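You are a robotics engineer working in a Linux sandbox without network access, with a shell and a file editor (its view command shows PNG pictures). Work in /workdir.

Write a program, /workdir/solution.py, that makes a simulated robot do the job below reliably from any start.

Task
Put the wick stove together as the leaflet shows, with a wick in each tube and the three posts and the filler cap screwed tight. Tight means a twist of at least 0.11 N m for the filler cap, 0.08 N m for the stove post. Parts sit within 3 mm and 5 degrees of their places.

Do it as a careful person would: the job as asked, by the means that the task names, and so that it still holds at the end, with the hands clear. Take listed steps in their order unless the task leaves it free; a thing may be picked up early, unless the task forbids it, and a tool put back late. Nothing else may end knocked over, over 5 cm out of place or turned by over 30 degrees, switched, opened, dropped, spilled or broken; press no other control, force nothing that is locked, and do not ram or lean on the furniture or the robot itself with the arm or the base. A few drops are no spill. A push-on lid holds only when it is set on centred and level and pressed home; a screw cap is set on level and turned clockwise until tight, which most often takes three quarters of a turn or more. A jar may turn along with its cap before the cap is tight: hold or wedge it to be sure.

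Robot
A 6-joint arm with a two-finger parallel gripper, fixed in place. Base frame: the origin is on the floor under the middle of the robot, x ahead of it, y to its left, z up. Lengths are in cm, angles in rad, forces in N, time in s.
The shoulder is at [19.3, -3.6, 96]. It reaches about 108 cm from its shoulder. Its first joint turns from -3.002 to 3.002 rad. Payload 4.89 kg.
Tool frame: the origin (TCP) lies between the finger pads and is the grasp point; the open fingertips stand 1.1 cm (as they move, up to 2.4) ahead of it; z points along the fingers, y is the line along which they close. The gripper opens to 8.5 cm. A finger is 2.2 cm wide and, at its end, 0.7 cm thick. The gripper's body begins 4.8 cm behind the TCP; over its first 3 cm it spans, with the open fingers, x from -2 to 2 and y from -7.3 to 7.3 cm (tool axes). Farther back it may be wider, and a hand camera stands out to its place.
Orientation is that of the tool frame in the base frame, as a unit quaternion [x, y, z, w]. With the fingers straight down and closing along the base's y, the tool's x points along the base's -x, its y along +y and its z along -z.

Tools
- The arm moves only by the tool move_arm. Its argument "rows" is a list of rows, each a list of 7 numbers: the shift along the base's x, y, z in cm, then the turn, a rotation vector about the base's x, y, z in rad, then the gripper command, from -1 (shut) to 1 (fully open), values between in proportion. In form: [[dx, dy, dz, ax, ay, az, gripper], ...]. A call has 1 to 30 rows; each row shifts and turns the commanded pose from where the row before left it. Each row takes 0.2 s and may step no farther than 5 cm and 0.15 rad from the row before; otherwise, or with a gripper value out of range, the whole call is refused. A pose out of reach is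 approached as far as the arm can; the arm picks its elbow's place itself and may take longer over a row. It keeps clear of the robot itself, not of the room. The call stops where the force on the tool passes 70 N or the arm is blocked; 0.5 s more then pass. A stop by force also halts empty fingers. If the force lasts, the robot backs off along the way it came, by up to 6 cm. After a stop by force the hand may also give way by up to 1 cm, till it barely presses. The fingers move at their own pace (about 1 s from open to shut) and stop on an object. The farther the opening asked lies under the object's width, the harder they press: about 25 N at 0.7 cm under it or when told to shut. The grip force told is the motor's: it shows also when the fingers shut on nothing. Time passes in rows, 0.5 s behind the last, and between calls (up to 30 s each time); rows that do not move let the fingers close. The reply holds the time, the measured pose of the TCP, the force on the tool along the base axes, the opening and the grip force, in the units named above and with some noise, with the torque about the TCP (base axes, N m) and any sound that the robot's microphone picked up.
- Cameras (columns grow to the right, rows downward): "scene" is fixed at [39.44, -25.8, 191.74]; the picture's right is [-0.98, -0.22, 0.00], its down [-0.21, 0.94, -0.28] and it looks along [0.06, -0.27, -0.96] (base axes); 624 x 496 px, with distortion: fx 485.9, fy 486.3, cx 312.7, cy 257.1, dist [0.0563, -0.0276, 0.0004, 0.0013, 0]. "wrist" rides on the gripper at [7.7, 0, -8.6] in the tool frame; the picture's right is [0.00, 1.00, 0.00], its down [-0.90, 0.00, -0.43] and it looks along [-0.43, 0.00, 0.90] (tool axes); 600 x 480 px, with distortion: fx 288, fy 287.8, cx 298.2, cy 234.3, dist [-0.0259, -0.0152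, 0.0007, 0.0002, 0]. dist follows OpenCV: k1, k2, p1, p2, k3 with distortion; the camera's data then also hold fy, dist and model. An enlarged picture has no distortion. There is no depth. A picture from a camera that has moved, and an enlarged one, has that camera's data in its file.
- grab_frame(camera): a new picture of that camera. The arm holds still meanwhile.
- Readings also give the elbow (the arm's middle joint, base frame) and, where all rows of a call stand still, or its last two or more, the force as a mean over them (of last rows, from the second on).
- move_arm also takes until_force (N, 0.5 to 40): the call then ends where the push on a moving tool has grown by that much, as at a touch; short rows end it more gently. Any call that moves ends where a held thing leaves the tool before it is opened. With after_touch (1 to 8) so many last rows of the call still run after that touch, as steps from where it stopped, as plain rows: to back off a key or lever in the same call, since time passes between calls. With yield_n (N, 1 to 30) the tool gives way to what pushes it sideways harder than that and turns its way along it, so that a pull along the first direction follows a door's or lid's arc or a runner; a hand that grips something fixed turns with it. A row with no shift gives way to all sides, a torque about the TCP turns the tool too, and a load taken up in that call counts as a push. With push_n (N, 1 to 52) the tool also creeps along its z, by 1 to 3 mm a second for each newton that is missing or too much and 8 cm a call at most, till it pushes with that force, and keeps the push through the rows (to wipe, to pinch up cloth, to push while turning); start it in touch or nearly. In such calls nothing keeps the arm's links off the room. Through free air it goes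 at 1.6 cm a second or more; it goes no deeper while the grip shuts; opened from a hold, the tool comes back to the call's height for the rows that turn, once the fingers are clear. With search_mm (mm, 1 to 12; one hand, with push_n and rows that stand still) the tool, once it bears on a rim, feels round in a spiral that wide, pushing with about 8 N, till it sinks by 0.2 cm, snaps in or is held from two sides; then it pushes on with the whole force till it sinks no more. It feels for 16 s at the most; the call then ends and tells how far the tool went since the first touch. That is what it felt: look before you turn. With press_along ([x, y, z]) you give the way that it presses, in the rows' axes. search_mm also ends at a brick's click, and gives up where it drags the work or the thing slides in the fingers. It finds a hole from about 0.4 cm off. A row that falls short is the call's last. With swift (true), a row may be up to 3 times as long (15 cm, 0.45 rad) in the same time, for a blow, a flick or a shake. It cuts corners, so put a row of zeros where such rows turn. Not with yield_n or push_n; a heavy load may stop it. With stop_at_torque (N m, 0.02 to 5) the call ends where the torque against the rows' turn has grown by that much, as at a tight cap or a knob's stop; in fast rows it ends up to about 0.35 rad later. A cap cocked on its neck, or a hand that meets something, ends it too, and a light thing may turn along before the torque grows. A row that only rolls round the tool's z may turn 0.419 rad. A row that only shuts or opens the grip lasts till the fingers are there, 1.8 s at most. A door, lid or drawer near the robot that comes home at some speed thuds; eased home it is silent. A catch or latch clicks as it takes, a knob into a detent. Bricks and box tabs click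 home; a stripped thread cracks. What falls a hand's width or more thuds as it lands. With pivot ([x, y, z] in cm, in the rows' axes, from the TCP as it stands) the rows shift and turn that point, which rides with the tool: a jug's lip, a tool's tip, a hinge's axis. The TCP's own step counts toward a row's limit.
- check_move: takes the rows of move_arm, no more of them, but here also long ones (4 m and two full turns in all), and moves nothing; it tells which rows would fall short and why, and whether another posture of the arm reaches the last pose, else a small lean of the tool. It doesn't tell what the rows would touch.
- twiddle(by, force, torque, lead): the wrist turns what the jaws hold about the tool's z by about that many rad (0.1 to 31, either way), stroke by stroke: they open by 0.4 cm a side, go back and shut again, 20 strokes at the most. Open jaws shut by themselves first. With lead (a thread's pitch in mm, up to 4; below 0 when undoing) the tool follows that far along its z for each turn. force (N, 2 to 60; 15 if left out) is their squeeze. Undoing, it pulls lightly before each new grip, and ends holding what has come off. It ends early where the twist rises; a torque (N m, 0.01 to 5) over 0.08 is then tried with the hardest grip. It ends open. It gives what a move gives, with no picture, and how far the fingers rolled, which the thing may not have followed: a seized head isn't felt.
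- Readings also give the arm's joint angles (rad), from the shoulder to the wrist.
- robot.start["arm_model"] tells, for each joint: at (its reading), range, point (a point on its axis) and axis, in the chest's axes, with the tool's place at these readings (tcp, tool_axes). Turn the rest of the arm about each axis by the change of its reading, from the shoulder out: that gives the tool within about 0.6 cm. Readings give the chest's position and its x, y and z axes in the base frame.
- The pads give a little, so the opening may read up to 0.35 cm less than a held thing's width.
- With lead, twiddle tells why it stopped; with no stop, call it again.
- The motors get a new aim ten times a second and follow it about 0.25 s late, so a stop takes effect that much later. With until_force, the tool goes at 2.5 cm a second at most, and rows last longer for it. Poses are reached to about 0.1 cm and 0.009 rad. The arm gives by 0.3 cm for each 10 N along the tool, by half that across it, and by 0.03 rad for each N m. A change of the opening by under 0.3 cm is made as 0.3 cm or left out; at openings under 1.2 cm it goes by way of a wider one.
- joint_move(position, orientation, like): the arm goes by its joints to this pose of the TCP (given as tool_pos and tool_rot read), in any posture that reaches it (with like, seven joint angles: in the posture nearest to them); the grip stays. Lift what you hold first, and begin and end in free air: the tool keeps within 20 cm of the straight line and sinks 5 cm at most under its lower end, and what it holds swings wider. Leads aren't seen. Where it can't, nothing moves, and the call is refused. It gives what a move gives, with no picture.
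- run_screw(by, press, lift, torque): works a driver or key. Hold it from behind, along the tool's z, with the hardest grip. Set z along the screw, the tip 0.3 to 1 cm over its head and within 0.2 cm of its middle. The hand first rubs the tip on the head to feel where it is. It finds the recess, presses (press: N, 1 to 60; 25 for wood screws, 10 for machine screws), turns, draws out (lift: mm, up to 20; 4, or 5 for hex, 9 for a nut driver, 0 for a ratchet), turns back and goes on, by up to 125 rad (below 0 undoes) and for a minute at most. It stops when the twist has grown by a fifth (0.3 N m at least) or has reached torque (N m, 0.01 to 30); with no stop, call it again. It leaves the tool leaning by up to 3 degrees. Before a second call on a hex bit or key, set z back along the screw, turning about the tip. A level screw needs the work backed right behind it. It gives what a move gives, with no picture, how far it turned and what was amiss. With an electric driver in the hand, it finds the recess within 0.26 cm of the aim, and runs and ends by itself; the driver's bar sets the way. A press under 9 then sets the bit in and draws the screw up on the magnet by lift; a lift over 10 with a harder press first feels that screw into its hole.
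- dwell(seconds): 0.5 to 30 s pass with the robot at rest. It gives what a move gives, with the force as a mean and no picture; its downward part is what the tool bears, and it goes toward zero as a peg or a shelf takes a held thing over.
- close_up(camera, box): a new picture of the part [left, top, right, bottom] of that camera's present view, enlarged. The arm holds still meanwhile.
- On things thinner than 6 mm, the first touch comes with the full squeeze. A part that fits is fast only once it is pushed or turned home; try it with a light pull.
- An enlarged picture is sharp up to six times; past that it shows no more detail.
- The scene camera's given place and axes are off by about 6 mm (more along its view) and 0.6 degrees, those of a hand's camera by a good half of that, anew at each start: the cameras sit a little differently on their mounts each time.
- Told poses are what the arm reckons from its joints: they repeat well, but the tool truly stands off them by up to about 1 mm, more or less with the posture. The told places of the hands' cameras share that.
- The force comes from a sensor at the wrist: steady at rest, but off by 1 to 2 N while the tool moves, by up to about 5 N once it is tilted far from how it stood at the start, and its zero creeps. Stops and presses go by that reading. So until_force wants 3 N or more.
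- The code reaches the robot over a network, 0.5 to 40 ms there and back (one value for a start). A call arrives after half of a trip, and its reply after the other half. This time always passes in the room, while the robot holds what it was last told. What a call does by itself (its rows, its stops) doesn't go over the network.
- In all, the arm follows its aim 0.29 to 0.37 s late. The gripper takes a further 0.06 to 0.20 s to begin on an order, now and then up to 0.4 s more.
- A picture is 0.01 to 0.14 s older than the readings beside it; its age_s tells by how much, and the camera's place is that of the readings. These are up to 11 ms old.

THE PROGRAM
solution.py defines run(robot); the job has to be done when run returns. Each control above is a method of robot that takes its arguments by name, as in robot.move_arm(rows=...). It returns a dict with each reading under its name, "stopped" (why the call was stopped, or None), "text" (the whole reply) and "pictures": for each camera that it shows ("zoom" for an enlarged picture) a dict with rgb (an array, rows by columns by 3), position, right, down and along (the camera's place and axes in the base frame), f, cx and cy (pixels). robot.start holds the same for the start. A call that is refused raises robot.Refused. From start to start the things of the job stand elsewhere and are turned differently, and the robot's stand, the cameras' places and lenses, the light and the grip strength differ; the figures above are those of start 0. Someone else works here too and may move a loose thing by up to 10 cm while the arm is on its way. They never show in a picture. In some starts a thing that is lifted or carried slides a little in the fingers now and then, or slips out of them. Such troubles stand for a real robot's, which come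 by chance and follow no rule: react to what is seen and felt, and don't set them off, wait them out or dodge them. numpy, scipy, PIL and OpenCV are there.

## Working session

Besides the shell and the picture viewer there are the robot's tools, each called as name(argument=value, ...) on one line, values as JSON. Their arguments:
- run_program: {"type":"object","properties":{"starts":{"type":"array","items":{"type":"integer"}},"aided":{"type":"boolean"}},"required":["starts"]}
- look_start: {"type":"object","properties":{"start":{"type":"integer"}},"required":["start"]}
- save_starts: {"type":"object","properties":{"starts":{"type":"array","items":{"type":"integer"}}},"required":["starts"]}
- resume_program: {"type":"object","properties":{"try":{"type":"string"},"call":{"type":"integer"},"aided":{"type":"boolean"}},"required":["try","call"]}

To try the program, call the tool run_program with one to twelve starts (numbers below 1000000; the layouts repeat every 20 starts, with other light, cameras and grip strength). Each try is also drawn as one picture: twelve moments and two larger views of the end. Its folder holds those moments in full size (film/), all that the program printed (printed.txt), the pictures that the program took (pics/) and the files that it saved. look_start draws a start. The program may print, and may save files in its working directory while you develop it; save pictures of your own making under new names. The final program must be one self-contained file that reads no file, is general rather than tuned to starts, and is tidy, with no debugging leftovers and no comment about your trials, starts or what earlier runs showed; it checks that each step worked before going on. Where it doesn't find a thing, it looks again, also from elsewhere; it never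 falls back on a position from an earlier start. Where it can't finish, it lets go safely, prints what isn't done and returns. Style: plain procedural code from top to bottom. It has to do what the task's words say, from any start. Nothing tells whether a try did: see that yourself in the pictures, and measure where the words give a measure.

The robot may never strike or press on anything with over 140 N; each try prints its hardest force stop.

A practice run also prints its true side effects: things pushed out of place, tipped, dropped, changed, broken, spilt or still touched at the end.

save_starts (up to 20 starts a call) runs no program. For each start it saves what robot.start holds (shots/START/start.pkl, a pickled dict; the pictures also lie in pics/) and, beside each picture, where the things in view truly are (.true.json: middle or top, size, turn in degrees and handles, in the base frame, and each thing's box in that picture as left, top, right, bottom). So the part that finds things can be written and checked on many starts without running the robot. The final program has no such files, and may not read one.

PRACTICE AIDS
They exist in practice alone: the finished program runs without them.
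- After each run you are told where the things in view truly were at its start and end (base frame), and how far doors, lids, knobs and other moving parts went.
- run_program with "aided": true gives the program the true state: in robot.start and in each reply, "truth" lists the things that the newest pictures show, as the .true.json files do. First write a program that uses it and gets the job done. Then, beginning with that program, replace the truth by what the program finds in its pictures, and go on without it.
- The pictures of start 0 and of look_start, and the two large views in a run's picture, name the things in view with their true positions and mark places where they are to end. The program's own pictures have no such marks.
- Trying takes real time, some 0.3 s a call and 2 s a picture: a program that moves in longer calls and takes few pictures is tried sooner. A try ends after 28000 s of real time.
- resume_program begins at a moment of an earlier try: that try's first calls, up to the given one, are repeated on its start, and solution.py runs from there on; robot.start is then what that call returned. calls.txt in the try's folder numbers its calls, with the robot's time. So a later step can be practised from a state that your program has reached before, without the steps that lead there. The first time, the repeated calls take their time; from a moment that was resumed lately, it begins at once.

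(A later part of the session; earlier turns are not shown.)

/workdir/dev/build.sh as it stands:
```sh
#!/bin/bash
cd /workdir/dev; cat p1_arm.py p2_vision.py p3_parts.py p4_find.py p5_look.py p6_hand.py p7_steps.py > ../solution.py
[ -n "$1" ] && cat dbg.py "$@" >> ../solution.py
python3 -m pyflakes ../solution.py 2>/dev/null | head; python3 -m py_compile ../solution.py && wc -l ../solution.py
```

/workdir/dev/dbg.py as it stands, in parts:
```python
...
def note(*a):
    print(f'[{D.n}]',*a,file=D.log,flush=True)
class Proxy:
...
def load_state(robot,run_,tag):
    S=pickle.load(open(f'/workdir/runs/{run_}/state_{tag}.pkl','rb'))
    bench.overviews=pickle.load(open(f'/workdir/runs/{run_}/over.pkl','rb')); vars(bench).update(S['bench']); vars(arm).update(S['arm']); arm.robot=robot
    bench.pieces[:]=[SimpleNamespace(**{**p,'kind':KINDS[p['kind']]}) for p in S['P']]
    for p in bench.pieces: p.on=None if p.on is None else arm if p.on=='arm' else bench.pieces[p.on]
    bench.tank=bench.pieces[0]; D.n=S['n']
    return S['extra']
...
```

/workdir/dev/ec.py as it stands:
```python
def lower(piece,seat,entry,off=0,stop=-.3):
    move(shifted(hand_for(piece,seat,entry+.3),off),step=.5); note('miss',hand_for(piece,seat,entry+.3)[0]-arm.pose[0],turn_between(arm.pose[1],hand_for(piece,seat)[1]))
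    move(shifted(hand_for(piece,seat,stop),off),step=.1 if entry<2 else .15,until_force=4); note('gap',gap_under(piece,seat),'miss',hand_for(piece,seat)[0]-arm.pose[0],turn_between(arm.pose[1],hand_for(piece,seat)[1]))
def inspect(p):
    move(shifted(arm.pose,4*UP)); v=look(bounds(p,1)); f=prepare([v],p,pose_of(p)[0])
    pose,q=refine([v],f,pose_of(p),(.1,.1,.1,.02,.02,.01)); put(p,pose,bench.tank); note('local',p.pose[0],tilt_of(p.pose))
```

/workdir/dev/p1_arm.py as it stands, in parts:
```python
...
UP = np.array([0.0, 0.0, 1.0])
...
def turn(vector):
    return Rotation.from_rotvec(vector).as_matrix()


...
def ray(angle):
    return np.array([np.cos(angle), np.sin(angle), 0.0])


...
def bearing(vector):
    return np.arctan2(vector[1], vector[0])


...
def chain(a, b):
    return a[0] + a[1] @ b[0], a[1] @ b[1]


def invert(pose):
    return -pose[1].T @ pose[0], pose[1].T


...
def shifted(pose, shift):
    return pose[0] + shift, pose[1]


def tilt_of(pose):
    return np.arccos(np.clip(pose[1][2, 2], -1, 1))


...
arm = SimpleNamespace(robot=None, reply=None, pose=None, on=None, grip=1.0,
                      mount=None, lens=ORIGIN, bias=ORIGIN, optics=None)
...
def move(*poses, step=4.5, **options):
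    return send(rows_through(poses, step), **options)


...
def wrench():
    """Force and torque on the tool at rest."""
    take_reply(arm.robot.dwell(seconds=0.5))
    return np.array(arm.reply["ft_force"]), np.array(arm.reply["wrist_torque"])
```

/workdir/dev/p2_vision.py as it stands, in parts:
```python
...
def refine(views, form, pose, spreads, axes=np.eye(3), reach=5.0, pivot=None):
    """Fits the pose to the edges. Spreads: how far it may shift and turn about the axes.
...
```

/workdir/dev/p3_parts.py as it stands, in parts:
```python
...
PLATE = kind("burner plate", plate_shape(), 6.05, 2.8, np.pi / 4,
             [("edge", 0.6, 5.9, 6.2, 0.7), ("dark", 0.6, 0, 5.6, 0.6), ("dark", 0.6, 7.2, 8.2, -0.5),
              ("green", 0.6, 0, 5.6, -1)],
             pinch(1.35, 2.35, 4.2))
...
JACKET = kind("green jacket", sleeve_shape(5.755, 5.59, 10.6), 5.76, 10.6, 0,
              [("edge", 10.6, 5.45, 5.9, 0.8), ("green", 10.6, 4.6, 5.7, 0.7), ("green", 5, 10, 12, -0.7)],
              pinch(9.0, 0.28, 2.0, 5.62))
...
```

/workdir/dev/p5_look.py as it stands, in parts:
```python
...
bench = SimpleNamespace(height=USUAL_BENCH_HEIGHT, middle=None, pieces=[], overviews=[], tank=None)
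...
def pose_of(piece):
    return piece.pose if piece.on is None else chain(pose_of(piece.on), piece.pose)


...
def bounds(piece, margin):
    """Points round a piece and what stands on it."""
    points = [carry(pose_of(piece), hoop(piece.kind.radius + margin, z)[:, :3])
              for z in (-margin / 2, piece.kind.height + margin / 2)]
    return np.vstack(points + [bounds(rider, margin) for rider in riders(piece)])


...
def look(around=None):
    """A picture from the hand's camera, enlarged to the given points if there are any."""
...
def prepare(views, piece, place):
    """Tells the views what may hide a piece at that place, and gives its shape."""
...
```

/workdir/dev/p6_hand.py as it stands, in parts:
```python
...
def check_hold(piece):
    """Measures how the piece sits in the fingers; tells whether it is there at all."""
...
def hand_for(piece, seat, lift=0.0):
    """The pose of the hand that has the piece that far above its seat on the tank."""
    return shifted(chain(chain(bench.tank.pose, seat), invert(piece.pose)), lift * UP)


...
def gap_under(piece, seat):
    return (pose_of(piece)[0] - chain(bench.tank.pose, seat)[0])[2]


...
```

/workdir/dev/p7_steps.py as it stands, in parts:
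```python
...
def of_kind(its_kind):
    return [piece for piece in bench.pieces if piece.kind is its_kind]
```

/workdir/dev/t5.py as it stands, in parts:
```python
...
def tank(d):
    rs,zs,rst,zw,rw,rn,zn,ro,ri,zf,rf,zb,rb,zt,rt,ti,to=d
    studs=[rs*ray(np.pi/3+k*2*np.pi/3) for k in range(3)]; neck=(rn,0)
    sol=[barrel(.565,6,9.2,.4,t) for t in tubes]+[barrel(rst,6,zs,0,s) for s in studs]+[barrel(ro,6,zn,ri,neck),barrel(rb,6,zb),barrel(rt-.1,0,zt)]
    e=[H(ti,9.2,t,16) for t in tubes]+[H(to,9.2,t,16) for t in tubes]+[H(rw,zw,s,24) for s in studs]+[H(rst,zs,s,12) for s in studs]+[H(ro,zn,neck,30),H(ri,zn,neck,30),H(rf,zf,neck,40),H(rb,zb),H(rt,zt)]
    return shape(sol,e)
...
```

```bash
cd /workdir/dev; cat e3.py e5.py e6.py e9.py; ls ../runs; ls ../runs/016_start2; cat geo.py | head -40
```

```text
def lower(piece,seat,entry,off=0):
    move(shifted(hand_for(piece,seat,entry+.3),off),step=.5); note('miss',hand_for(piece,seat,entry+.3)[0]-arm.pose[0],turn_between(arm.pose[1],hand_for(piece,seat)[1]))
    move(shifted(hand_for(piece,seat,-.3),off),step=.1,until_force=4); note('gap',gap_under(piece,seat),'miss',hand_for(piece,seat)[0]-arm.pose[0],turn_between(arm.pose[1],hand_for(piece,seat)[1]))
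def run(robot):
    robot=Proxy(robot); seat=load_state(robot,'010_start2','cap2'); cap=of_kind(CAP)[0]
    take_reply(robot.twiddle(by=16.0,force=20,torque=0.17,lead=3))
    cap.on,cap.pose=bench.tank,seat; arm.grip=2*arm.reply['width']/8.5-1
    move(shifted(arm.pose,8*UP)); track_tank(bounds(bench.tank,0))
    save_state('capdone')
    p=of_kind(PLATE)[0]; pick_up(p)
    seat=best_turn(p,(BOSS_TOP*UP,spin(np.pi/8)))
    travel(hand_for(p,seat,6)); line_up(p,seat,6); line_up(p,seat,2.0)
    save_state('plate',seat)
    lower(p,seat,1.2); save_state('plate2',seat); note(truth('plate'))
def run(robot):
    robot=Proxy(robot); load_state(robot,'014_start2','wickdone1')
    for k in range(2,8):
        p=of_kind(WICK)[k]; pick_up(p)
        seat=best_turn(p,(TUBES[k]+6*UP,np.eye(3)))
        travel(hand_for(p,seat,6.7)); line_up(p,seat,6.7); line_up(p,seat,3.8)
        lower(p,seat,3.2)
        if k==2:
            take_reply(robot.move_arm(rows=[[0,0,0,0,0,0,arm.grip]]*5,push_n=15)); note('pushed',gap_under(p,seat))
        let_go(p,bench.tank); inspect(p)
    save_state('wicksdone')
    plate=of_kind(PLATE)[0]
    for K,base,z,entry,high in ((NARROW,plate,.4,.75,6),(SPREADER,of_kind(NARROW)[0],6.2,.8,4),(MIDDLE,plate,.4,.4,11),(JACKET,plate,.4,.5,11)):
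        p=of_kind(K)[0]; pick_up(p)
        seat=best_turn(p,(base.pose[0]+z*UP,np.eye(3)))
        travel(hand_for(p,seat,high)); line_up(p,seat,high); line_up(p,seat,entry+.7)
        save_state(K.name[:4],seat)
        lower(p,seat,entry); note(truth(K.name))
        let_go(p,bench.tank); inspect(p); note(truth(K.name)); save_state(K.name[:4]+'done')
    p=of_kind(POST)[0]; pick_up(p)
    seat=best_turn(p,(STUDS[0]+6.3*UP,np.eye(3)))
    travel(hand_for(p,seat,5)); line_up(p,seat,5); line_up(p,seat,1.9)
    save_state('post',seat)
    lower(p,seat,1.2); note(truth('post')); save_state('post2',seat)
def screw(p,seat,lead):
    for _ in range(3):
        r=take_reply(arm.robot.twiddle(by=20.0,force=20,torque=0.125,lead=lead)); note('gap',gap_under(p,seat),r['clock'])
        if r['stopped']: break
    arm.grip=2*arm.reply['width']/8.5-1; p.on,p.pose=bench.tank,seat
    move(shifted(arm.pose,4*UP),step=1); inspect(p); note(truth('post'),truth('jacket'),truth('tank'))
def run(robot):
    robot=Proxy(robot); seat=load_state(robot,'015_start2','post2'); p=of_kind(POST)[0]
    screw(p,seat,1); save_state('postdone0')
    for k in (1,2):
        p=of_kind(POST)[k]; pick_up(p)
        seat=best_turn(p,(STUDS[k]+6.3*UP,np.eye(3)))
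        travel(hand_for(p,seat,5)); line_up(p,seat,5); line_up(p,seat,1.9)
        lower(p,seat,1.2); screw(p,seat,1); save_state(f'postdone{k}')
    p=of_kind(RING)[0]; pick_up(p)
    seat=best_turn(p,(19.8*UP,np.eye(3)))
    travel(hand_for(p,seat,5)); line_up(p,seat,5); line_up(p,seat,2.0)
    save_state('ring',seat)
    lower(p,seat,1.3); note(truth('ring'))
    let_go(p,bench.tank); inspect(p); note(truth('ring'))
def platefit():
    pl=of_kind(PLATE)[0]; v=look(bounds(pl,.5)); f=prepare([v],pl,pose_of(pl)[0])
    pose,q=refine([v],f,pose_of(pl),(.1,.1,.01,0,0,0)); return pose[0]
def run(robot):
    robot=Proxy(robot); seat=load_state(robot,'015_start2','gree'); p=of_kind(JACKET)[0]
    z=chain(bench.tank.pose,seat)[0][2]+.06
    for off in ((0,0),(-.15,0),(0,.15),(.15,0),(0,-.15),(0,0),(.2,.15),(-.2,.15),(0,0),(-.15,-.2),(.15,-.2),(0,0)):
        check_hold(p); c=platefit(); c[2]=z
        move(hand_for(p,seat,1.1),step=.5); f0,t0=wrench(); tr=[]
        for h in (.95,.8,.68):
            move(shifted(arm.pose,c+[*off,h]-pose_of(p)[0])); tr.append((pose_of(p)[0]-c)-[*off,h])
        move(shifted(arm.pose,-.9*UP),step=.07,until_force=3)
        note('RES',off,'track',*tr,'end',pose_of(p)[0]-c)
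        shift=np.zeros(3)
        for k in range(10):
            if (pose_of(p)[0]-c)[2]<.25: break
            send([[*shift/2,0,0,0,arm.grip]]*2+[[0,0,0,0,0,0,arm.grip]]*3,push_n=3,press_along=[0,0,-1])
            f=np.array(arm.reply['mean force'])-f0; t=np.array(arm.reply['wrist_torque'])-t0
            at=arm.pose[0]+100*np.cross(f,t)/(f@f); at=at+f*(c[2]+.5-at[2])/max(f[2],1)
            note('RES   ',k,pose_of(p)[0]-c,f,(at-c)[:2]); shift=-.06*ray(bearing(at-c))*(f[2]>1.5)
        move(shifted(arm.pose,(1.2-gap_under(p,seat))*UP),step=.5)
002_start1
003_start2
004_start2
005_start2
006_start14
006_start2
006_start7
007_start2
008_start14
009_start0
009_start1
009_start10
009_start15
009_start18
009_start7
010_start2
011_start2
012_start2
013_start2
014_start2
015_start2
016_start2
017_start2
018_start2
019_start2
020_start2
calls.txt
film
film.png
fits
log.txt
over.pkl
pics
printed.txt
solution.py
state_postdone0.pkl
state_postdone1.pkl
state_postdone2.pkl
state_ring.pkl
import numpy as np, cv2, pickle
from scipy.spatial.transform import Rotation as Rot
from scipy.optimize import least_squares
def mkview(p):
    return dict(rgb=p['rgb'],C0=np.array(p['position'],float),R0=np.array([p['right'],p['down'],p['along']],float),f=p['f'],cx=p['cx'],cy=p['cy'])
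def cam(v,he):
    u,_,w=np.linalg.svd(v['R0']); R0=u@w
    return v['C0']+R0.T@he[:3], Rot.from_rotvec(he[3:6]).as_matrix()@R0
def proj(v,P,he):
    C,R=cam(v,he); q=(np.asarray(P)-C)@R.T
    f=v['f']*(1+(he[6] if len(he)>6 else 0))
    return np.stack([f*q[...,0]/q[...,2]+v['cx'],f*q[...,1]/q[...,2]+v['cy']],-1)
def back(v,uv,z,he):
    C,R=cam(v,he); uv=np.asarray(uv,float)
    d=np.stack([(uv[...,0]-v['cx'])/v['f'],(uv[...,1]-v['cy'])/v['f'],np.ones(uv.shape[:-1])],-1)@R
    return C+d*((z-C[2])/d[...,2])[...,None]
def circ(c,r,n=90):
    a=np.arange(n)*2*np.pi/n
    return np.asarray(c)+r*np.stack([np.cos(a),np.sin(a),0*a],-1)
def ortho(v,c,z,half,res,he):
    g=np.arange(-half,half+1e-9,res)
    X,Y=np.meshgrid(c[0]+g,c[1]-g)
    uv=proj(v,np.stack([X,Y,0*X+z],-1),he).astype(np.float32)
    return cv2.remap(v['rgb'],uv[...,0],uv[...,1],cv2.INTER_CUBIC)
```

View /workdir/start0/pics/000_scene.png

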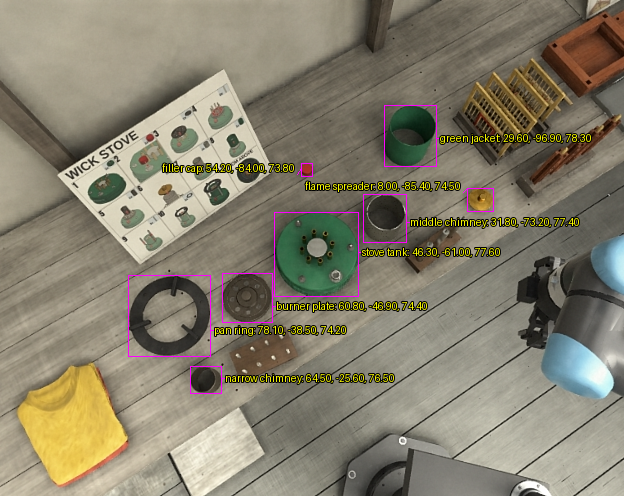

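```bash
cd /workdir/dev; cat > e10.py <<'E'
def platefit():
    pl=of_kind(PLATE)[0]; v=look(bounds(pl,.5)); f=prepare([v],pl,pose_of(pl)[0])
    pose,q=refine([v],f,pose_of(pl),(.1,.1,.01,0,0,0)); return pose[0]
def run(robot):
    robot=Proxy(robot); seat=load_state(robot,'015_start2','gree'); p=of_kind(JACKET)[0]
    z=chain(bench.tank.pose,seat)[0][2]+.06; R=chain(bench.tank.pose,seat)[1]; r=5.75
    for off in ((0,0),(-.15,0),(0,.15),(.15,0),(0,-.15),(0,0),(.15,.15),(-.15,.15),(-.15,-.15),(.15,-.15),(0,0),(.25,0),(0,.25)):
        check_hold(p); c=platefit(); c[2]=z
        u=arm.pose[0]-c; u=ray(bearing(u))
        def hand(th,back,low):
            S=turn(th*np.cross(UP,u))
            return chain((c+[*off,0]-back*u+(low+r*th)*UP,S@R),invert(p.pose))
        def rep(tag):
            note('RES   ',tag,pose_of(p)[0]-c,'tilt %.3f'%tilt_of(pose_of(p)),np.array(arm.reply['ft_force'])-f0,arm.reply['stopped'])
        move(hand(.07,.3,.9),step=.5); f0,t0=wrench(); note('RES',off,'u',u); rep('hover')
        move(hand(.07,.3,.2),step=.1,until_force=3); rep('dip')
        move(hand(.07,-.05,.2),step=.1,until_force=3); rep('slide')
        move(*[hand(th,-.05,.2) for th in np.linspace(.06,0,7)],step=.2,until_force=4); rep('level')
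        move(hand(0,0,-.3),step=.1,until_force=3); rep('down')
        move(hand_for(p,seat,1.2),step=.3)
E
./build.sh ec.py e10.py
```

```text
1154 ../solution.py
```

resume_program(try="015_start2", call=414)

```text
start 2: the program ran to its end; ended at 672 s after 117 calls; force stops 0; side effects: stove outer is still touched; picture: runs/021_start2/film.png
truly, at the start (base frame, cm): stove tank middle [57.3, -50.7, 77.6], turned -141.0 degrees; burner plate middle [78.7, -43.6, 74.4], turned -142.0 degrees; stiff wick middle [67.2, -20.4, 76.3], turned -133.0 degrees; stiff wick middle [64.7, -23.0, 76.3], turned -133.0 degrees; stiff wick middle [62.3, -25.6, 76.3], turned -133.0 degrees; stiff wick middle [59.8, -28.3, 76.3], turned -133.0 degrees; stiff wick middle [70.0, -23.0, 76.3], turned -133.0 degrees; stiff wick middle [67.5, -25.6, 76.3], turned -133.0 degrees; stiff wick middle [65.0, -28.2, 76.3], turned -133.0 degrees; stiff wick middle [62.6, -30.9, 76.3], turned -133.0 degrees; narrow chimney middle [80.5, -10.7, 76.5], turned -70.0 degrees; middle chimney middle [47.4, -66.0, 77.4], turned -132.0 degrees; green jacket middle [43.2, -79.6, 78.3], turned 44.0 degrees; flame spreader middle [25.0, -78.7, 74.5], turned -124.0 degrees; pan ring middle [88.7, -27.9, 74.2], turned -115.0 degrees; filler cap middle [36.9, -44.4, 73.8], turned -64.0 degrees
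truly, at the end (base frame, cm): stove tank middle [57.3, -50.8, 77.6], turned -141.0 degrees; burner plate middle [57.4, -50.9, 82.4], turned 84.0 degrees; stiff wick middle [60.5, -52.5, 81.8], turned 39.0 degrees; stiff wick middle [54.1, -49.1, 81.8], turned 145.0 degrees; narrow chimney middle [57.4, -50.8, 84.9], turned 89.0 degrees; middle chimney middle [57.4, -51.0, 85.8], turned -152.0 degrees; green jacket middle [57.3, -50.9, 87.7], turned 98.0 degrees; flame spreader middle [57.4, -50.8, 89.1], turned 65.0 degrees; pan ring middle [88.7, -27.9, 74.2], turned -115.0 degrees; filler cap middle [52.2, -44.6, 80.1], turned -24.0 degrees; stove post middle [32.6, -61.1, 80.9], turned -132.0 degrees; stove post middle [29.3, -64.8, 80.9], turned -132.0 degrees; stove post middle [26.0, -68.5, 80.9], turned -132.0 degrees; post block middle [29.3, -64.8, 74.4], turned -132.0 degrees; wick block middle [64.9, -25.6, 74.3], turned -133.0 degrees; leaflet middle [95.0, -57.2, 86.3], turned -129.0 degrees
```

```bash
cd /workdir; grep RES runs/021_start2/log.txt | cut -c1-150
```

```text
[418] RES (0, 0) u [ 0.295 -0.955  0.   ]
[418] RES    hover [-0.005  0.359  1.28 ] tilt 0.070 [0. 0. 0.] None
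[419] RES    dip [-0.03   0.297  0.619] tilt 0.077 [ 0.   0.  -0.3] None
[420] RES    slide [ 0.036 -0.101  0.532] tilt 0.063 [-0.6  0.8 -0.2] None
[421] RES    level [-0.012 -0.028  0.226] tilt 0.008 [-0.1 -0.2 -0.9] None
[422] RES    down [ 0.054 -0.051  0.008] tilt 0.001 [-0.5  0.   1.4] stopped in row 6: the force on the tool changed by as much as was asked; the comm
[427] RES (-0.15, 0) u [ 0.304 -0.953  0.   ]
[427] RES    hover [-0.255  0.261  1.337] tilt 0.068 [0. 0. 0.] None
[428] RES    dip [-0.185  0.221  0.597] tilt 0.068 [ 0.4 -0.2  1.1] None
[429] RES    slide [-0.162 -0.001  0.626] tilt 0.068 [1.2 0.3 1.3] None
[430] RES    level [-0.181 -0.011  0.396] tilt 0.010 [ 1.  -0.7  3.9] stopped in row 7: the force on the tool changed by as much as was asked; the com
[431] RES    down [-0.191 -0.056  0.376] tilt 0.010 [ 0.6 -0.3  2.1] stopped in row 4: the force on the tool changed by as much as was asked; the comm
[436] RES (0, 0.15) u [ 0.31  -0.951  0.   ]
[436] RES    hover [-0.109  0.495  1.317] tilt 0.073 [0. 0. 0.] None
[437] RES    dip [0.044 0.461 0.656] tilt 0.071 [-0.6 -0.7  0.8] None
[438] RES    slide [0.042 0.176 0.56 ] tilt 0.069 [-0.5 -0.1  0.5] None
[439] RES    level [0.004 0.112 0.388] tilt 0.016 [-0.4 -1.2  2.4] stopped in row 7: the force on the tool changed by as much as was asked; the comman
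[440] RES    down [-0.001  0.07   0.377] tilt 0.014 [-0.2 -0.6  1.4] stopped in row 3: the force on the tool changed by as much as was asked; the comm
[445] RES (0.15, 0) u [ 0.308 -0.951  0.   ]
[445] RES    hover [0.016 0.184 1.283] tilt 0.064 [0. 0. 0.] None
[446] RES    dip [0.091 0.224 0.621] tilt 0.071 [0.6 0.6 0.4] None
[447] RES    slide [0.117 0.066 0.584] tilt 0.073 [0.1 0.6 0.4] None
[448] RES    level [ 0.239 -0.138  0.197] tilt 0.002 [-0.4 -0.1 -0.1] None
[449] RES    down [ 0.172 -0.02   0.019] tilt 0.002 [-0.1  0.4  1.7] stopped in row 6: the force on the tool changed by as much as was asked; the comm
[454] RES (0, -0.15) u [ 0.281 -0.96   0.   ]
[454] RES    hover [0.031 0.287 1.263] tilt 0.070 [0. 0. 0.] None
[455] RES    dip [-0.084  0.05   0.618] tilt 0.069 [ 0.5 -0.1 -0.5] None
[456] RES    slide [ 0.043 -0.152  0.648] tilt 0.076 [-0.2  1.3  0.6] None
[457] RES    level [-0.004 -0.24   0.203] tilt 0.003 [ 0.4  0.7 -0.3] None
[458] RES    down [-0.001 -0.227 -0.005] tilt 0.002 [0.3 0.5 1.3] stopped in row 6: the force on the tool changed by as much as was asked; the command
[463] RES (0, 0) u [ 0.292 -0.956  0.   ]
[463] RES    hover [-0.004  0.324  1.377] tilt 0.073 [0. 0. 0.] None
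[464] RES    dip [-0.173  0.209  0.584] tilt 0.068 [ 1.3 -0.1  0.8] None
[465] RES    slide [ 0.082 -0.019  0.557] tilt 0.067 [-0.2  0.2 -0.1] None
[466] RES    level [0.055 0.006 0.227] tilt 0.005 [ 0.1  0.  -0.6] None
[467] RES    down [-0.035  0.056  0.057] tilt 0.005 [ 0.4 -0.2  0.5] stopped in row 6: the force on the tool changed by as much as was asked; the comm
[472] RES (0.15, 0.15) u [ 0.302 -0.953  0.   ]
[472] RES    hover [0.128 0.456 1.271] tilt 0.063 [0. 0. 0.] None
[473] RES    dip [0.118 0.4   0.606] tilt 0.070 [ 0.4 -0.5  1.5] None
[474] RES    slide [0.152 0.136 0.594] tilt 0.071 [0.4 0.2 2.2] None
[475] RES    level [0.185 0.117 0.396] tilt 0.009 [ 0.3 -1.2  4.1] None
[476] RES    down [0.152 0.087 0.431] tilt 0.001 [ 0.  -0.7  2.9] stopped in row 3: the force on the tool changed by as much as was asked; the command
[481] RES (-0.15, 0.15) u [ 0.307 -0.952  0.   ]
[481] RES    hover [-0.296  0.397  1.274] tilt 0.068 [0. 0. 0.] None
[482] RES    dip [-0.159  0.398  0.617] tilt 0.069 [-0.3 -0.5 -0.2] None
[483] RES    slide [-0.181  0.137  0.592] tilt 0.075 [-0.2 -0.2 -0.1] None
[484] RES    level [-0.165  0.147  0.447] tilt 0.019 [-0.3  0.   1.2] stopped in row 7: the force on the tool changed by as much as was asked; the com
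[485] RES    down [-0.154  0.097  0.404] tilt 0.015 [ 0.1 -0.4  1.7] stopped in row 3: the force on the tool changed by as much as was asked; the comm
[490] RES (-0.15, -0.15) u [ 0.3   -0.954  0.   ]
[490] RES    hover [-0.228  0.215  1.271] tilt 0.070 [0. 0. 0.] None
[491] RES    dip [-0.316  0.099  0.687] tilt 0.069 [ 0.9 -0.4  2. ] None
[492] RES    slide [-0.239 -0.115  0.569] tilt 0.072 [0.  0.7 1.7] None
[493] RES    level [ 0.    -0.232  0.126] tilt 0.005 [ 0.2 -0.2 -0.1] None
[494] RES    down [-0.056 -0.229 -0.021] tilt 0.002 [0.7 0.2 1.5] stopped in row 5: the force on the tool changed by as much as was asked; the command
[499] RES (0.15, -0.15) u [ 0.282 -0.96   0.   ]
[499] RES    hover [0.164 0.235 1.334] tilt 0.071 [0. 0. 0.] None
[500] RES    dip [0.038 0.163 0.674] tilt 0.078 [-0.7  0.3  0. ] None
[501] RES    slide [ 0.004 -0.216  0.538] tilt 0.066 [-0.2  0.   0.2] None
[502] RES    level [ 0.184 -0.22   0.253] tilt 0.004 [-0.5  0.5  1.2] None
[503] RES    down [ 0.176 -0.187  0.032] tilt 0.002 [-0.5 -0.3  2.4] stopped in row 6: the force on the tool changed by as much as was asked; the comm
[508] RES (0, 0) u [ 0.321 -0.947  0.   ]
[508] RES    hover [-0.11   0.28   1.338] tilt 0.071 [0. 0. 0.] None
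[509] RES    dip [-0.182  0.257  0.62 ] tilt 0.071 [ 0.8 -0.4  0.5] None
[510] RES    slide [ 0.055 -0.072  0.565] tilt 0.070 [ 0.4  0.  -0.3] None
[511] RES    level [-0.014 -0.02   0.393] tilt 0.011 [0.3 0.5 1.2] stopped in row 7: the force on the tool changed by as much as was asked; the comman
[512] RES    down [-0.025 -0.025  0.393] tilt 0.011 [ 0.4 -0.1  1.7] stopped in row 2: the force on the tool changed by as much as was asked; the comm
[517] RES (0.25, 0) u [ 0.307 -0.952  0.   ]
[517] RES    hover [0.217 0.314 1.322] tilt 0.064 [0. 0. 0.] None
[518] RES    dip [0.16  0.249 0.561] tilt 0.075 [0.8 0.3 0.3] None
[519] RES    slide [ 0.228 -0.003  0.604] tilt 0.072 [ 0.3 -0.1  0.5] None
[520] RES    level [ 0.276 -0.005  0.389] tilt 0.008 [-0.1 -0.6  1.8] stopped in row 7: the force on the tool changed by as much as was asked; the com
[521] RES    down [ 0.266 -0.025  0.409] tilt 0.008 [ 0.  -0.1  1.5] stopped in row 3: the force on the tool changed by as much as was asked; the comm
[526] RES (0, 0.25) u [ 0.317 -0.949  0.   ]
[526] RES    hover [-0.012  0.547  1.361] tilt 0.070 [0. 0. 0.] None
[527] RES    dip [0.018 0.507 0.831] tilt 0.070 [ 0.1 -0.6 -0.3] stopped in row 8: the force on the tool changed by as much as was asked; the commande
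[528] RES    slide [-0.001  0.437  0.789] tilt 0.068 [ 0.3  0.  -0.7] stopped in row 3: the force on the tool changed by as much as was asked; the com
[529] RES    level [-0.083  0.294  0.416] tilt 0.018 [ 0.7 -0.2  2.3] stopped in row 8: the force on the tool changed by as much as was asked; the com
[530] RES    down [-0.079  0.252  0.415] tilt 0.017 [ 0.  -0.3  1.8] stopped in row 2: the force on the tool changed by as much as was asked; the comm
```

```bash
cd /workdir/dev; cat > e10.py <<'E'
def platefit():
    pl=of_kind(PLATE)[0]; v=look(bounds(pl,.5)); f=prepare([v],pl,pose_of(pl)[0])
    pose,q=refine([v],f,pose_of(pl),(.1,.1,.01,0,0,0)); return pose[0]
def run(robot):
    robot=Proxy(robot); seat=load_state(robot,'015_start2','gree'); p=of_kind(JACKET)[0]
    z=chain(bench.tank.pose,seat)[0][2]+.06; R=chain(bench.tank.pose,seat)[1]; r=5.75; mid=chain(bench.tank.pose,seat)[0]
    for off in ((0,0),(-.15,0),(0,.15),(.15,0),(0,-.15),(0,0),(.15,.15),(-.15,.15),(-.15,-.15),(.15,-.15),(0,0),(.25,0),(0,.25),(-.25,0),(0,-.25),(0,0)):
        check_hold(p); c=platefit(); c[2]=z
        u=arm.pose[0]-c; u=ray(bearing(u))
        def hand(th,back,low):
            S=turn(th*np.cross(UP,u))
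            return chain((c+[*off,0]-back*u+(low+r*th)*UP,S@R),invert(p.pose))
        def rep(tag):
            note('RES   ',tag,pose_of(p)[0]-c,'tilt %.3f'%tilt_of(pose_of(p)),np.array(arm.reply['ft_force'])-f0,bool(arm.reply['stopped']))
        move(hand(.07,.3,.9),step=.5); f0,t0=wrench(); note('RES',off,'plate',c-mid,'hold',p.pose[0])
        move(hand(.07,.3,.15),step=.1,until_force=4); rep('dip')
        move(hand(.07,-.3,.15),step=.1,until_force=5); rep('slide')
        move(*[hand(th,-.3,.15) for th in np.linspace(.06,0,7)],step=.2,until_force=4); rep('level')
        move(hand(0,-.1,-.3),step=.1,until_force=4); rep('down')
        move(shifted(arm.pose,(1.2-gap_under(p,seat))*UP),step=.3)
E
./build.sh ec.py e10.py
```

```text
1154 ../solution.py
```

resume_program(try="015_start2", call=414)

```text
start 2: the program ran to its end; ended at 713 s after 144 calls; force stops 0; side effects: stove outer is still touched; picture: runs/022_start2/film.png
truly, at the start (base frame, cm): stove tank middle [57.3, -50.7, 77.6], turned -141.0 degrees; burner plate middle [78.7, -43.6, 74.4], turned -142.0 degrees; stiff wick middle [67.2, -20.4, 76.3], turned -133.0 degrees; stiff wick middle [64.7, -23.0, 76.3], turned -133.0 degrees; stiff wick middle [62.3, -25.6, 76.3], turned -133.0 degrees; stiff wick middle [59.8, -28.3, 76.3], turned -133.0 degrees; stiff wick middle [70.0, -23.0, 76.3], turned -133.0 degrees; stiff wick middle [67.5, -25.6, 76.3], turned -133.0 degrees; stiff wick middle [65.0, -28.2, 76.3], turned -133.0 degrees; stiff wick middle [62.6, -30.9, 76.3], turned -133.0 degrees; narrow chimney middle [80.5, -10.7, 76.5], turned -70.0 degrees; middle chimney middle [47.4, -66.0, 77.4], turned -132.0 degrees; green jacket middle [43.2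, -79.6, 78.3], turned 44.0 degrees; flame spreader middle [25.0, -78.7, 74.5], turned -124.0 degrees; pan ring middle [88.7, -27.9, 74.2], turned -115.0 degrees; filler cap middle [36.9, -44.4, 73.8], turned -64.0 degrees
truly, at the end (base frame, cm): stove tank middle [57.3, -50.8, 77.6], turned -141.0 degrees; burner plate middle [57.3, -51.0, 82.4], turned 85.0 degrees; stiff wick middle [60.5, -52.6, 81.8], turned 39.0 degrees; stiff wick middle [54.1, -49.1, 81.8], turned 145.0 degrees; narrow chimney middle [57.3, -50.9, 84.9], turned 90.0 degrees; middle chimney middle [57.3, -50.9, 85.8], turned -151.0 degrees; green jacket middle [57.4, -51.2, 87.8], turned 98.0 degrees; flame spreader middle [57.2, -50.8, 89.1], turned 66.0 degrees; pan ring middle [88.7, -27.9, 74.2], turned -115.0 degrees; filler cap middle [52.2, -44.6, 80.1], turned -24.0 degrees; stove post middle [32.6, -61.1, 80.9], turned -132.0 degrees; stove post middle [29.3, -64.8, 80.9], turned -132.0 degrees; stove post middle [26.0, -68.5, 80.9], turned -132.0 degrees; post block middle [29.3, -64.8, 74.4], turned -132.0 degrees; wick block middle [64.9, -25.6, 74.3], turned -133.0 degrees; leaflet middle [95.0, -57.2, 86.3], turned -129.0 degrees
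```

```bash
cd /workdir; grep RES runs/022_start2/log.txt | cut -c1-150 | grep -v dip
```

```text
[418] RES (0, 0) plate [-0.022  0.025  0.06 ] hold [ 1.035  5.578 11.435]
[420] RES    slide [ 0.036 -0.185  0.588] tilt 0.075 [-0.2  0.7 -0.2] False
[421] RES    level [ 0.1   -0.321  0.098] tilt 0.007 [ 0.1  0.1 -0.7] False
[422] RES    down [ 0.091 -0.251 -0.031] tilt 0.004 [-0.3  0.   1.3] True
[427] RES (-0.15, 0) plate [ 0.044 -0.123  0.06 ] hold [ 1.037  5.598 11.426]
[429] RES    slide [ 0.013 -0.221  0.497] tilt 0.075 [0.3 1.5 0.3] False
[430] RES    level [ 0.013 -0.253  0.195] tilt 0.005 [-0.1  0.7  0.5] False
[431] RES    down [ 0.008 -0.181  0.005] tilt 0.006 [1.1 0.2 1.3] True
[436] RES (0, 0.15) plate [0.059 0.056 0.06 ] hold [ 1.022  5.593 11.418]
[438] RES    slide [ 0.043 -0.156  0.532] tilt 0.071 [-0.2  0.7  0.8] False
[439] RES    level [ 0.098 -0.151  0.392] tilt 0.029 [-0.5 -0.1  2.5] True
[440] RES    down [ 0.111 -0.188  0.367] tilt 0.023 [-0.5  0.1  3. ] True
[445] RES (0.15, 0) plate [ 0.049 -0.095  0.06 ] hold [ 1.01   5.603 11.424]
[447] RES    slide [ 0.118 -0.197  0.493] tilt 0.075 [-1.6  0.4  1.5] False
[448] RES    level [ 0.232 -0.239  0.105] tilt 0.005 [-2.9  1.1  0.5] False
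[449] RES    down [ 0.17  -0.171 -0.006] tilt 0.002 [-1.   0.6  2.7] True
[454] RES (0, -0.15) plate [-0.055  0.046  0.06 ] hold [ 1.053  5.611 11.419]
[456] RES    slide [-0.02  -0.283  0.565] tilt 0.077 [1.1 0.8 0.3] False
[457] RES    level [ 0.111 -0.466  0.131] tilt 0.003 [-0.3  1.1  0.9] False
[458] RES    down [ 0.05  -0.411 -0.031] tilt 0.006 [0.1 0.4 2.3] True
[463] RES (0, 0) plate [ 0.072 -0.05   0.06 ] hold [ 1.016  5.601 11.423]
[465] RES    slide [ 0.041 -0.239  0.54 ] tilt 0.072 [-0.5  0.8  0.4] False
[466] RES    level [ 0.098 -0.321  0.211] tilt 0.003 [-2.3  0.9 -0.1] False
[467] RES    down [ 0.114 -0.24   0.007] tilt 0.007 [ 0.1 -0.6  2.6] True
[472] RES (0.15, 0.15) plate [ 0.118 -0.128  0.06 ] hold [ 1.035  5.607 11.423]
[474] RES    slide [ 0.167 -0.068  0.501] tilt 0.072 [-1.2  0.8  2.1] False
[475] RES    level [ 0.209 -0.113  0.28 ] tilt 0.005 [-0.6 -0.3  4.3] False
[476] RES    down [ 0.205 -0.12   0.291] tilt 0.007 [-1.9  0.6  2.2] True
[481] RES (-0.15, 0.15) plate [-0.033  0.032  0.06 ] hold [ 1.028  5.607 11.425]
[483] RES    slide [-0.196 -0.088  0.458] tilt 0.076 [-0.2  0.5  1.8] False
[484] RES    level [ 0.003 -0.103  0.383] tilt 0.034 [ 0.3 -0.6  2.7] True
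[485] RES    down [ 0.001 -0.236  0.328] tilt 0.018 [-0.4  0.1  3. ] True
[490] RES (-0.15, -0.15) plate [ 0.112 -0.108  0.06 ] hold [ 1.072  5.62  11.412]
[492] RES    slide [-0.034 -0.26   0.557] tilt 0.076 [0.  2.6 0.8] False
[493] RES    level [-0.136 -0.4    0.115] tilt 0.002 [0.5 2.5 0.5] False
[494] RES    down [-0.114 -0.317 -0.043] tilt 0.001 [-0.1  0.6  1.9] True
[499] RES (0.15, -0.15) plate [ 0.048 -0.159  0.06 ] hold [ 0.974  5.601 11.439]
[501] RES    slide [ 0.14  -0.266  0.565] tilt 0.081 [-0.9  1.9 -0.1] False
[502] RES    level [ 0.193 -0.374  0.141] tilt 0.005 [-1.4  1.7  0.2] False
[503] RES    down [ 0.154 -0.284 -0.031] tilt 0.006 [-0.1  1.7  1.5] True
[508] RES (0, 0) plate [-0.054  0.075  0.06 ] hold [ 0.97   5.606 11.446]
[510] RES    slide [ 0.134 -0.241  0.602] tilt 0.068 [-0.1  0.3  0.3] False
[511] RES    level [ 0.15  -0.316  0.126] tilt 0.003 [0.6 0.6 0.5] False
[512] RES    down [ 0.122 -0.282  0.027] tilt 0.003 [-0.1  0.1  2.7] True
[517] RES (0.25, 0) plate [-0.059  0.068  0.06 ] hold [ 0.956  5.587 11.447]
[519] RES    slide [ 0.255 -0.298  0.523] tilt 0.072 [0.3 0.8 0.1] False
[520] RES    level [ 0.321 -0.185  0.248] tilt 0.005 [-0.5 -0.1 -0.9] False
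[521] RES    down [ 0.274 -0.203  0.005] tilt 0.001 [ 0.1 -0.4  1.2] True
[526] RES (0, 0.25) plate [-0.037  0.06   0.06 ] hold [ 0.984  5.588 11.449]
[528] RES    slide [ 0.1   -0.031  0.4  ] tilt 0.069 [-0.1 -0.1  1.4] False
[529] RES    level [ 0.247 -0.021  0.3  ] tilt 0.013 [-0.5 -0.6  2.7] True
[530] RES    down [0.223 0.007 0.301] tilt 0.015 [-1.  -0.3  2. ] True
[535] RES (-0.25, 0) plate [ 0.146 -0.032  0.06 ] hold [ 0.959  5.602 11.438]
[537] RES    slide [-0.142 -0.165  0.592] tilt 0.073 [0.4 0.6 1.9] False
[538] RES    level [-0.172 -0.226  0.288] tilt 0.015 [ 0.7 -0.4  2.1] True
[539] RES    down [-0.175 -0.239  0.27 ] tilt 0.016 [0.7 0.5 1.9] True
[544] RES (0, -0.25) plate [ 0.074 -0.148  0.06 ] hold [ 0.95   5.564 11.469]
[546] RES    slide [ 0.027 -0.315  0.661] tilt 0.083 [-0.8  2.8 -0.5] False
[547] RES    level [ 0.085 -0.491  0.134] tilt 0.005 [-0.9  2.3  0.8] False
[548] RES    down [ 0.068 -0.448 -0.109] tilt 0.003 [-1.   2.7  2.2] True
[553] RES (0, 0) plate [ 0.076 -0.149  0.06 ] hold [ 0.917  5.622 11.439]
[555] RES    slide [ 0.03  -0.22   0.627] tilt 0.074 [-0.3  1.8  0.6] False
[556] RES    level [ 0.02  -0.285  0.092] tilt 0.003 [-1.   1.3 -0.5] False
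[557] RES    down [ 0.054 -0.222 -0.019] tilt 0.003 [-0.6  0.7  2.6] True
```

```bash
cd /workdir/dev; cat > e10.py <<'E'
def platefit():
    pl=of_kind(PLATE)[0]; v=look(bounds(pl,.5)); f=prepare([v],pl,pose_of(pl)[0])
    pose,q=refine([v],f,pose_of(pl),(.1,.1,.01,0,0,0)); return pose[0]
def run(robot):
    robot=Proxy(robot); seat=load_state(robot,'015_start2','gree'); p=of_kind(JACKET)[0]
    z=chain(bench.tank.pose,seat)[0][2]+.06; R=chain(bench.tank.pose,seat)[1]; r=5.75; mid=bench.tank.pose[0].copy(); mid[2]=z; c=mid
    for off in ((0,0),(-.15,0),(0,.15),(.15,0),(0,-.15),(0,0),(.12,.12),(-.12,.12),(-.12,-.12),(.12,-.12),(0,0),(.2,0),(0,.2),(-.2,0),(0,-.2),(0,0)):
        check_hold(p); pc=platefit()
        u=arm.pose[0]-c; u=ray(bearing(u))
        def hand(th,back,low,off=off):
            S=turn(th*np.cross(UP,u))
            return chain((c+[*off,0]-back*u+(low+r*th)*UP,S@R),invert(p.pose))
        def rep(tag):
            note('RES   ',tag,pose_of(p)[0]-c,'tilt %.3f'%tilt_of(pose_of(p)),np.array(arm.reply['ft_force'])-f0,bool(arm.reply['stopped']))
        move(hand(.08,.3,.9),step=.5); f0,t0=wrench(); note('RES',off,'plate',pc-mid,'hold',p.pose[0])
        move(hand(.08,.3,.2),step=.1,until_force=4); rep('dip')
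        move(hand(.08,-.45,.2),step=.1,until_force=5); rep('slide')
        move(*[hand(th,-.45,.2) for th in np.linspace(.07,0,8)],step=.2,until_force=4); rep('level')
        move(hand(0,-.2,-.3),step=.1,until_force=4); rep('down')
        if (pose_of(p)[0]-c)[2]<.17: move(hand(0,0.05,.1,(0,0)),step=.1); rep('back')
        move(shifted(arm.pose,(1.2-gap_under(p,seat))*UP),step=.3)
E
./build.sh ec.py e10.py
```

```text
1155 ../solution.py
```

resume_program(try="015_start2", call=414)

```text
start 2: the program ran to its end; ended at 744 s after 157 calls; force stops 0; side effects: stove outer is still touched; picture: runs/023_start2/film.png
truly, at the start (base frame, cm): stove tank middle [57.3, -50.7, 77.6], turned -141.0 degrees; burner plate middle [78.7, -43.6, 74.4], turned -142.0 degrees; stiff wick middle [67.2, -20.4, 76.3], turned -133.0 degrees; stiff wick middle [64.7, -23.0, 76.3], turned -133.0 degrees; stiff wick middle [62.3, -25.6, 76.3], turned -133.0 degrees; stiff wick middle [59.8, -28.3, 76.3], turned -133.0 degrees; stiff wick middle [70.0, -23.0, 76.3], turned -133.0 degrees; stiff wick middle [67.5, -25.6, 76.3], turned -133.0 degrees; stiff wick middle [65.0, -28.2, 76.3], turned -133.0 degrees; stiff wick middle [62.6, -30.9, 76.3], turned -133.0 degrees; narrow chimney middle [80.5, -10.7, 76.5], turned -70.0 degrees; middle chimney middle [47.4, -66.0, 77.4], turned -132.0 degrees; green jacket middle [43.2, -79.6, 78.3], turned 44.0 degrees; flame spreader middle [25.0, -78.7, 74.5], turned -124.0 degrees; pan ring middle [88.7, -27.9, 74.2], turned -115.0 degrees; filler cap middle [36.9, -44.4, 73.8], turned -64.0 degrees
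truly, at the end (base frame, cm): stove tank middle [57.3, -50.8, 77.6], turned -141.0 degrees; burner plate middle [57.4, -50.9, 82.4], turned 84.0 degrees; stiff wick middle [60.5, -52.6, 81.8], turned 39.0 degrees; narrow chimney middle [57.3, -51.0, 84.9], turned 89.0 degrees; middle chimney middle [57.4, -51.0, 85.8], turned -152.0 degrees; green jacket middle [57.5, -51.2, 87.8], turned 98.0 degrees; flame spreader middle [57.3, -50.9, 89.1], turned 65.0 degrees; pan ring middle [88.7, -27.9, 74.2], turned -115.0 degrees; filler cap middle [52.2, -44.6, 80.1], turned -24.0 degrees; stove post middle [32.6, -61.1, 80.9], turned -132.0 degrees; stove post middle [29.3, -64.8, 80.9], turned -132.0 degrees; stove post middle [26.0, -68.5, 80.9], turned -132.0 degrees; post block middle [29.3, -64.8, 74.4], turned -132.0 degrees; wick block middle [64.9, -25.6, 74.3], turned -133.0 degrees; leaflet middle [95.0, -57.2, 86.3], turned -129.0 degrees
```

```bash
cd /workdir; grep RES runs/023_start2/log.txt | cut -c1-150 | grep -v dip
```

```text
[418] RES (0, 0) plate [-0.117  0.019 -0.458] hold [ 1.035  5.578 11.435]
[420] RES    slide [ 0.028 -0.374  0.678] tilt 0.083 [0.1 1.4 0.3] False
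[421] RES    level [ 0.066 -0.443  0.162] tilt 0.005 [-0.6  0.9  0.4] False
[422] RES    down [ 0.097 -0.278 -0.041] tilt 0.001 [-0.2  0.6  1.3] True
[423] RES    back [ 0.05  -0.085  0.116] tilt 0.005 [-0.1 -1.1 -0.3] False
[428] RES (-0.15, 0) plate [-0.067  0.052 -0.46 ] hold [ 1.058  5.551 11.447]
[430] RES    slide [-0.023 -0.319  0.671] tilt 0.084 [0.1 1.3 0.2] False
[431] RES    level [-0.093 -0.445  0.236] tilt 0.003 [ 0.2  1.2 -0.5] False
[432] RES    down [-0.107 -0.348  0.005] tilt 0.002 [-0.4  0.8  1.5] True
[433] RES    back [-0.091 -0.127  0.054] tilt 0.006 [-1.  -1.2  0.5] False
[438] RES (0, 0.15) plate [-0.024 -0.125 -0.458] hold [ 1.002  5.533 11.467]
[440] RES    slide [ 0.061 -0.291  0.726] tilt 0.084 [-1.1  0.5 -0.1] False
[441] RES    level [ 0.184 -0.345  0.349] tilt 0.007 [-1.8 -0.7  3.1] False
[442] RES    down [ 0.187 -0.292  0.367] tilt 0.007 [-1.  -1.4  3. ] True
[447] RES (0.15, 0) plate [-0.022 -0.148 -0.46 ] hold [ 0.997  5.592 11.435]
[449] RES    slide [ 0.104 -0.298  0.66 ] tilt 0.086 [-0.9  1.2 -0.4] False
[450] RES    level [ 0.217 -0.365  0.208] tilt 0.002 [-2.7  0.6  0. ] False
[451] RES    down [ 0.203 -0.298  0.005] tilt 0.004 [-0.6  1.2  1.9] True
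[452] RES    back [ 0.141 -0.118  0.061] tilt 0.009 [ 0.  -0.9  0.4] False
[457] RES (0, -0.15) plate [-0.133  0.07  -0.459] hold [ 1.054  5.552 11.447]
[459] RES    slide [ 0.086 -0.447  0.7  ] tilt 0.090 [0.1 2.8 0. ] False
[460] RES    level [ 0.148 -0.537  0.193] tilt 0.005 [0.9 3.  0. ] False
[461] RES    down [ 0.074 -0.422 -0.018] tilt 0.006 [0.2 0.7 2.4] True
[462] RES    back [-0.022 -0.198 -0.005] tilt 0.008 [ 0.9 -1.3  1.5] False
[467] RES (0, 0) plate [-0.093  0.041 -0.461] hold [ 1.027  5.538 11.463]
[469] RES    slide [ 0.055 -0.298  0.668] tilt 0.088 [-0.3  1.1 -0.2] False
[470] RES    level [ 0.09  -0.462  0.248] tilt 0.006 [-1.1  1.5  0.5] False
[471] RES    down [ 0.125 -0.309 -0.01 ] tilt 0.004 [-1.   0.2  2.9] True
[472] RES    back [-0.004 -0.021  0.102] tilt 0.003 [ 0.2 -2.   1. ] False
[477] RES (0.12, 0.12) plate [-0.137  0.068 -0.459] hold [ 1.023  5.536 11.468]
[479] RES    slide [ 0.182 -0.194  0.731] tilt 0.089 [-1.2  1.2 -0.3] False
[480] RES    level [ 0.269 -0.308  0.311] tilt 0.005 [-2.6 -0.6  2.1] False
[481] RES    down [ 0.272 -0.284  0.261] tilt 0.005 [-1.6 -0.2  1.9] True
[486] RES (-0.12, 0.12) plate [-0.135  0.036 -0.46 ] hold [ 1.048  5.607 11.423]
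[488] RES    slide [ 0.023 -0.287  0.587] tilt 0.080 [-0.2  1.5  0.3] False
[489] RES    level [ 0.045 -0.296  0.282] tilt 0.006 [-0.8  1.8 -0.3] False
[490] RES    down [-0.065 -0.251  0.016] tilt 0.005 [0.  0.4 1.6] True
[491] RES    back [-0.005 -0.044  0.129] tilt 0.004 [-0.1 -1.2  1.2] False
[496] RES (-0.12, -0.12) plate [-0.144  0.036 -0.46 ] hold [ 1.03   5.537 11.467]
[498] RES    slide [ 0.074 -0.351  0.683] tilt 0.087 [-0.3  1.2 -0.9] False
[499] RES    level [ 0.024 -0.497  0.186] tilt 0.002 [ 0.3  2.5 -1.8] False
[500] RES    down [-0.054 -0.388 -0.017] tilt 0.001 [0.7 0.3 1.1] True
[501] RES    back [-0.068 -0.182  0.038] tilt 0.006 [ 0.6 -1.   0.3] False
[506] RES (0.12, -0.12) plate [-0.083  0.039 -0.46 ] hold [ 1.006  5.539 11.476]
[508] RES    slide [ 0.072 -0.463  0.588] tilt 0.087 [-1.2  1.7  0.1] False
[509] RES    level [ 0.211 -0.488  0.234] tilt 0.006 [-2.6  2.5 -0.1] False
[510] RES    down [ 0.172 -0.413 -0.075] tilt 0.003 [-0.7  1.2  2. ] True
[511] RES    back [ 0.126 -0.151  0.023] tilt 0.009 [ 0.1 -0.5  0.3] False
[516] RES (0, 0) plate [-0.115  0.034 -0.46 ] hold [ 1.02   5.564 11.466]
[518] RES    slide [ 0.079 -0.301  0.65 ] tilt 0.087 [-0.7  1.6  0.6] False
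[519] RES    level [ 0.102 -0.459  0.279] tilt 0.004 [-1.   1.4  0.1] False
[520] RES    down [ 0.066 -0.322 -0.022] tilt 0.005 [-0.7  1.1  2.2] True
[521] RES    back [ 0.069 -0.068  0.129] tilt 0.009 [-1.1 -0.1  0.3] False
[526] RES (0.2, 0) plate [-0.136  0.07  -0.46 ] hold [ 1.012  5.535 11.48 ]
[528] RES    slide [ 0.233 -0.267  0.664] tilt 0.087 [-2.6  0.7 -0.1] False
[529] RES    level [ 0.232 -0.465  0.183] tilt 0.007 [-2.9  1.1  0.2] False
[530] RES    down [ 0.302 -0.334 -0.003] tilt 0.004 [-2.2  0.4  1.3] True
[531] RES    back [ 0.223 -0.026  0.059] tilt 0.013 [ 0.  -1.6  0.1] False
[536] RES (0, 0.2) plate [-0.083  0.067 -0.461] hold [ 1.141  5.563 11.447]
[538] RES    slide [ 0.128 -0.174  0.691] tilt 0.082 [-0.4  0.1 -0.2] False
[539] RES    level [ 0.067 -0.258  0.205] tilt 0.006 [ 0.6 -0.8 -0.4] False
[540] RES    down [ 0.115 -0.147  0.01 ] tilt 0.003 [ 0.3 -0.3  1.2] True
[541] RES    back [0.019 0.012 0.061] tilt 0.004 [ 0.9 -2.2  0.4] False
[546] RES (-0.2, 0) plate [-0.146 -0.034 -0.46 ] hold [ 1.136  5.558 11.45 ]
[548] RES    slide [ 0.057 -0.402  0.618] tilt 0.086 [-0.1  2.7  0. ] False
[549] RES    level [-0.018 -0.465  0.174] tilt 0.005 [-0.7  1.1 -0.6] False
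[550] RES    down [-0.079 -0.315 -0.018] tilt 0.009 [0.  0.2 1.4] True
[551] RES    back [-0.013 -0.066  0.102] tilt 0.004 [-1.2 -0.4  0.3] False
[556] RES (0, -0.2) plate [-0.029 -0.136 -0.458] hold [ 1.12   5.559 11.453]
[558] RES    slide [ 0.059 -0.477  0.712] tilt 0.090 [-1.5  3.  -0.4] False
[559] RES    level [ 0.104 -0.56   0.149] tilt 0.006 [-1.3  3.4 -1.7] False
[560] RES    down [ 0.069 -0.458 -0.05 ] tilt 0.005 [-0.1  1.4  1.9] True
[561] RES    back [ 0.093 -0.18   0.026] tilt 0.010 [ 0.   0.  -0.6] False
[566] RES (0, 0) plate [-0.096  0.044 -0.46 ] hold [ 1.113  5.586 11.44 ]
[568] RES    slide [ 0.124 -0.395  0.675] tilt 0.082 [-1.5  1.4 -0.3] False
[569] RES    level [ 0.207 -0.382  0.238] tilt 0.006 [-0.2  0.3  1.5] False
[570] RES    down [ 0.195 -0.356  0.258] tilt 0.007 [-0.8  0.1  1.2] True
```

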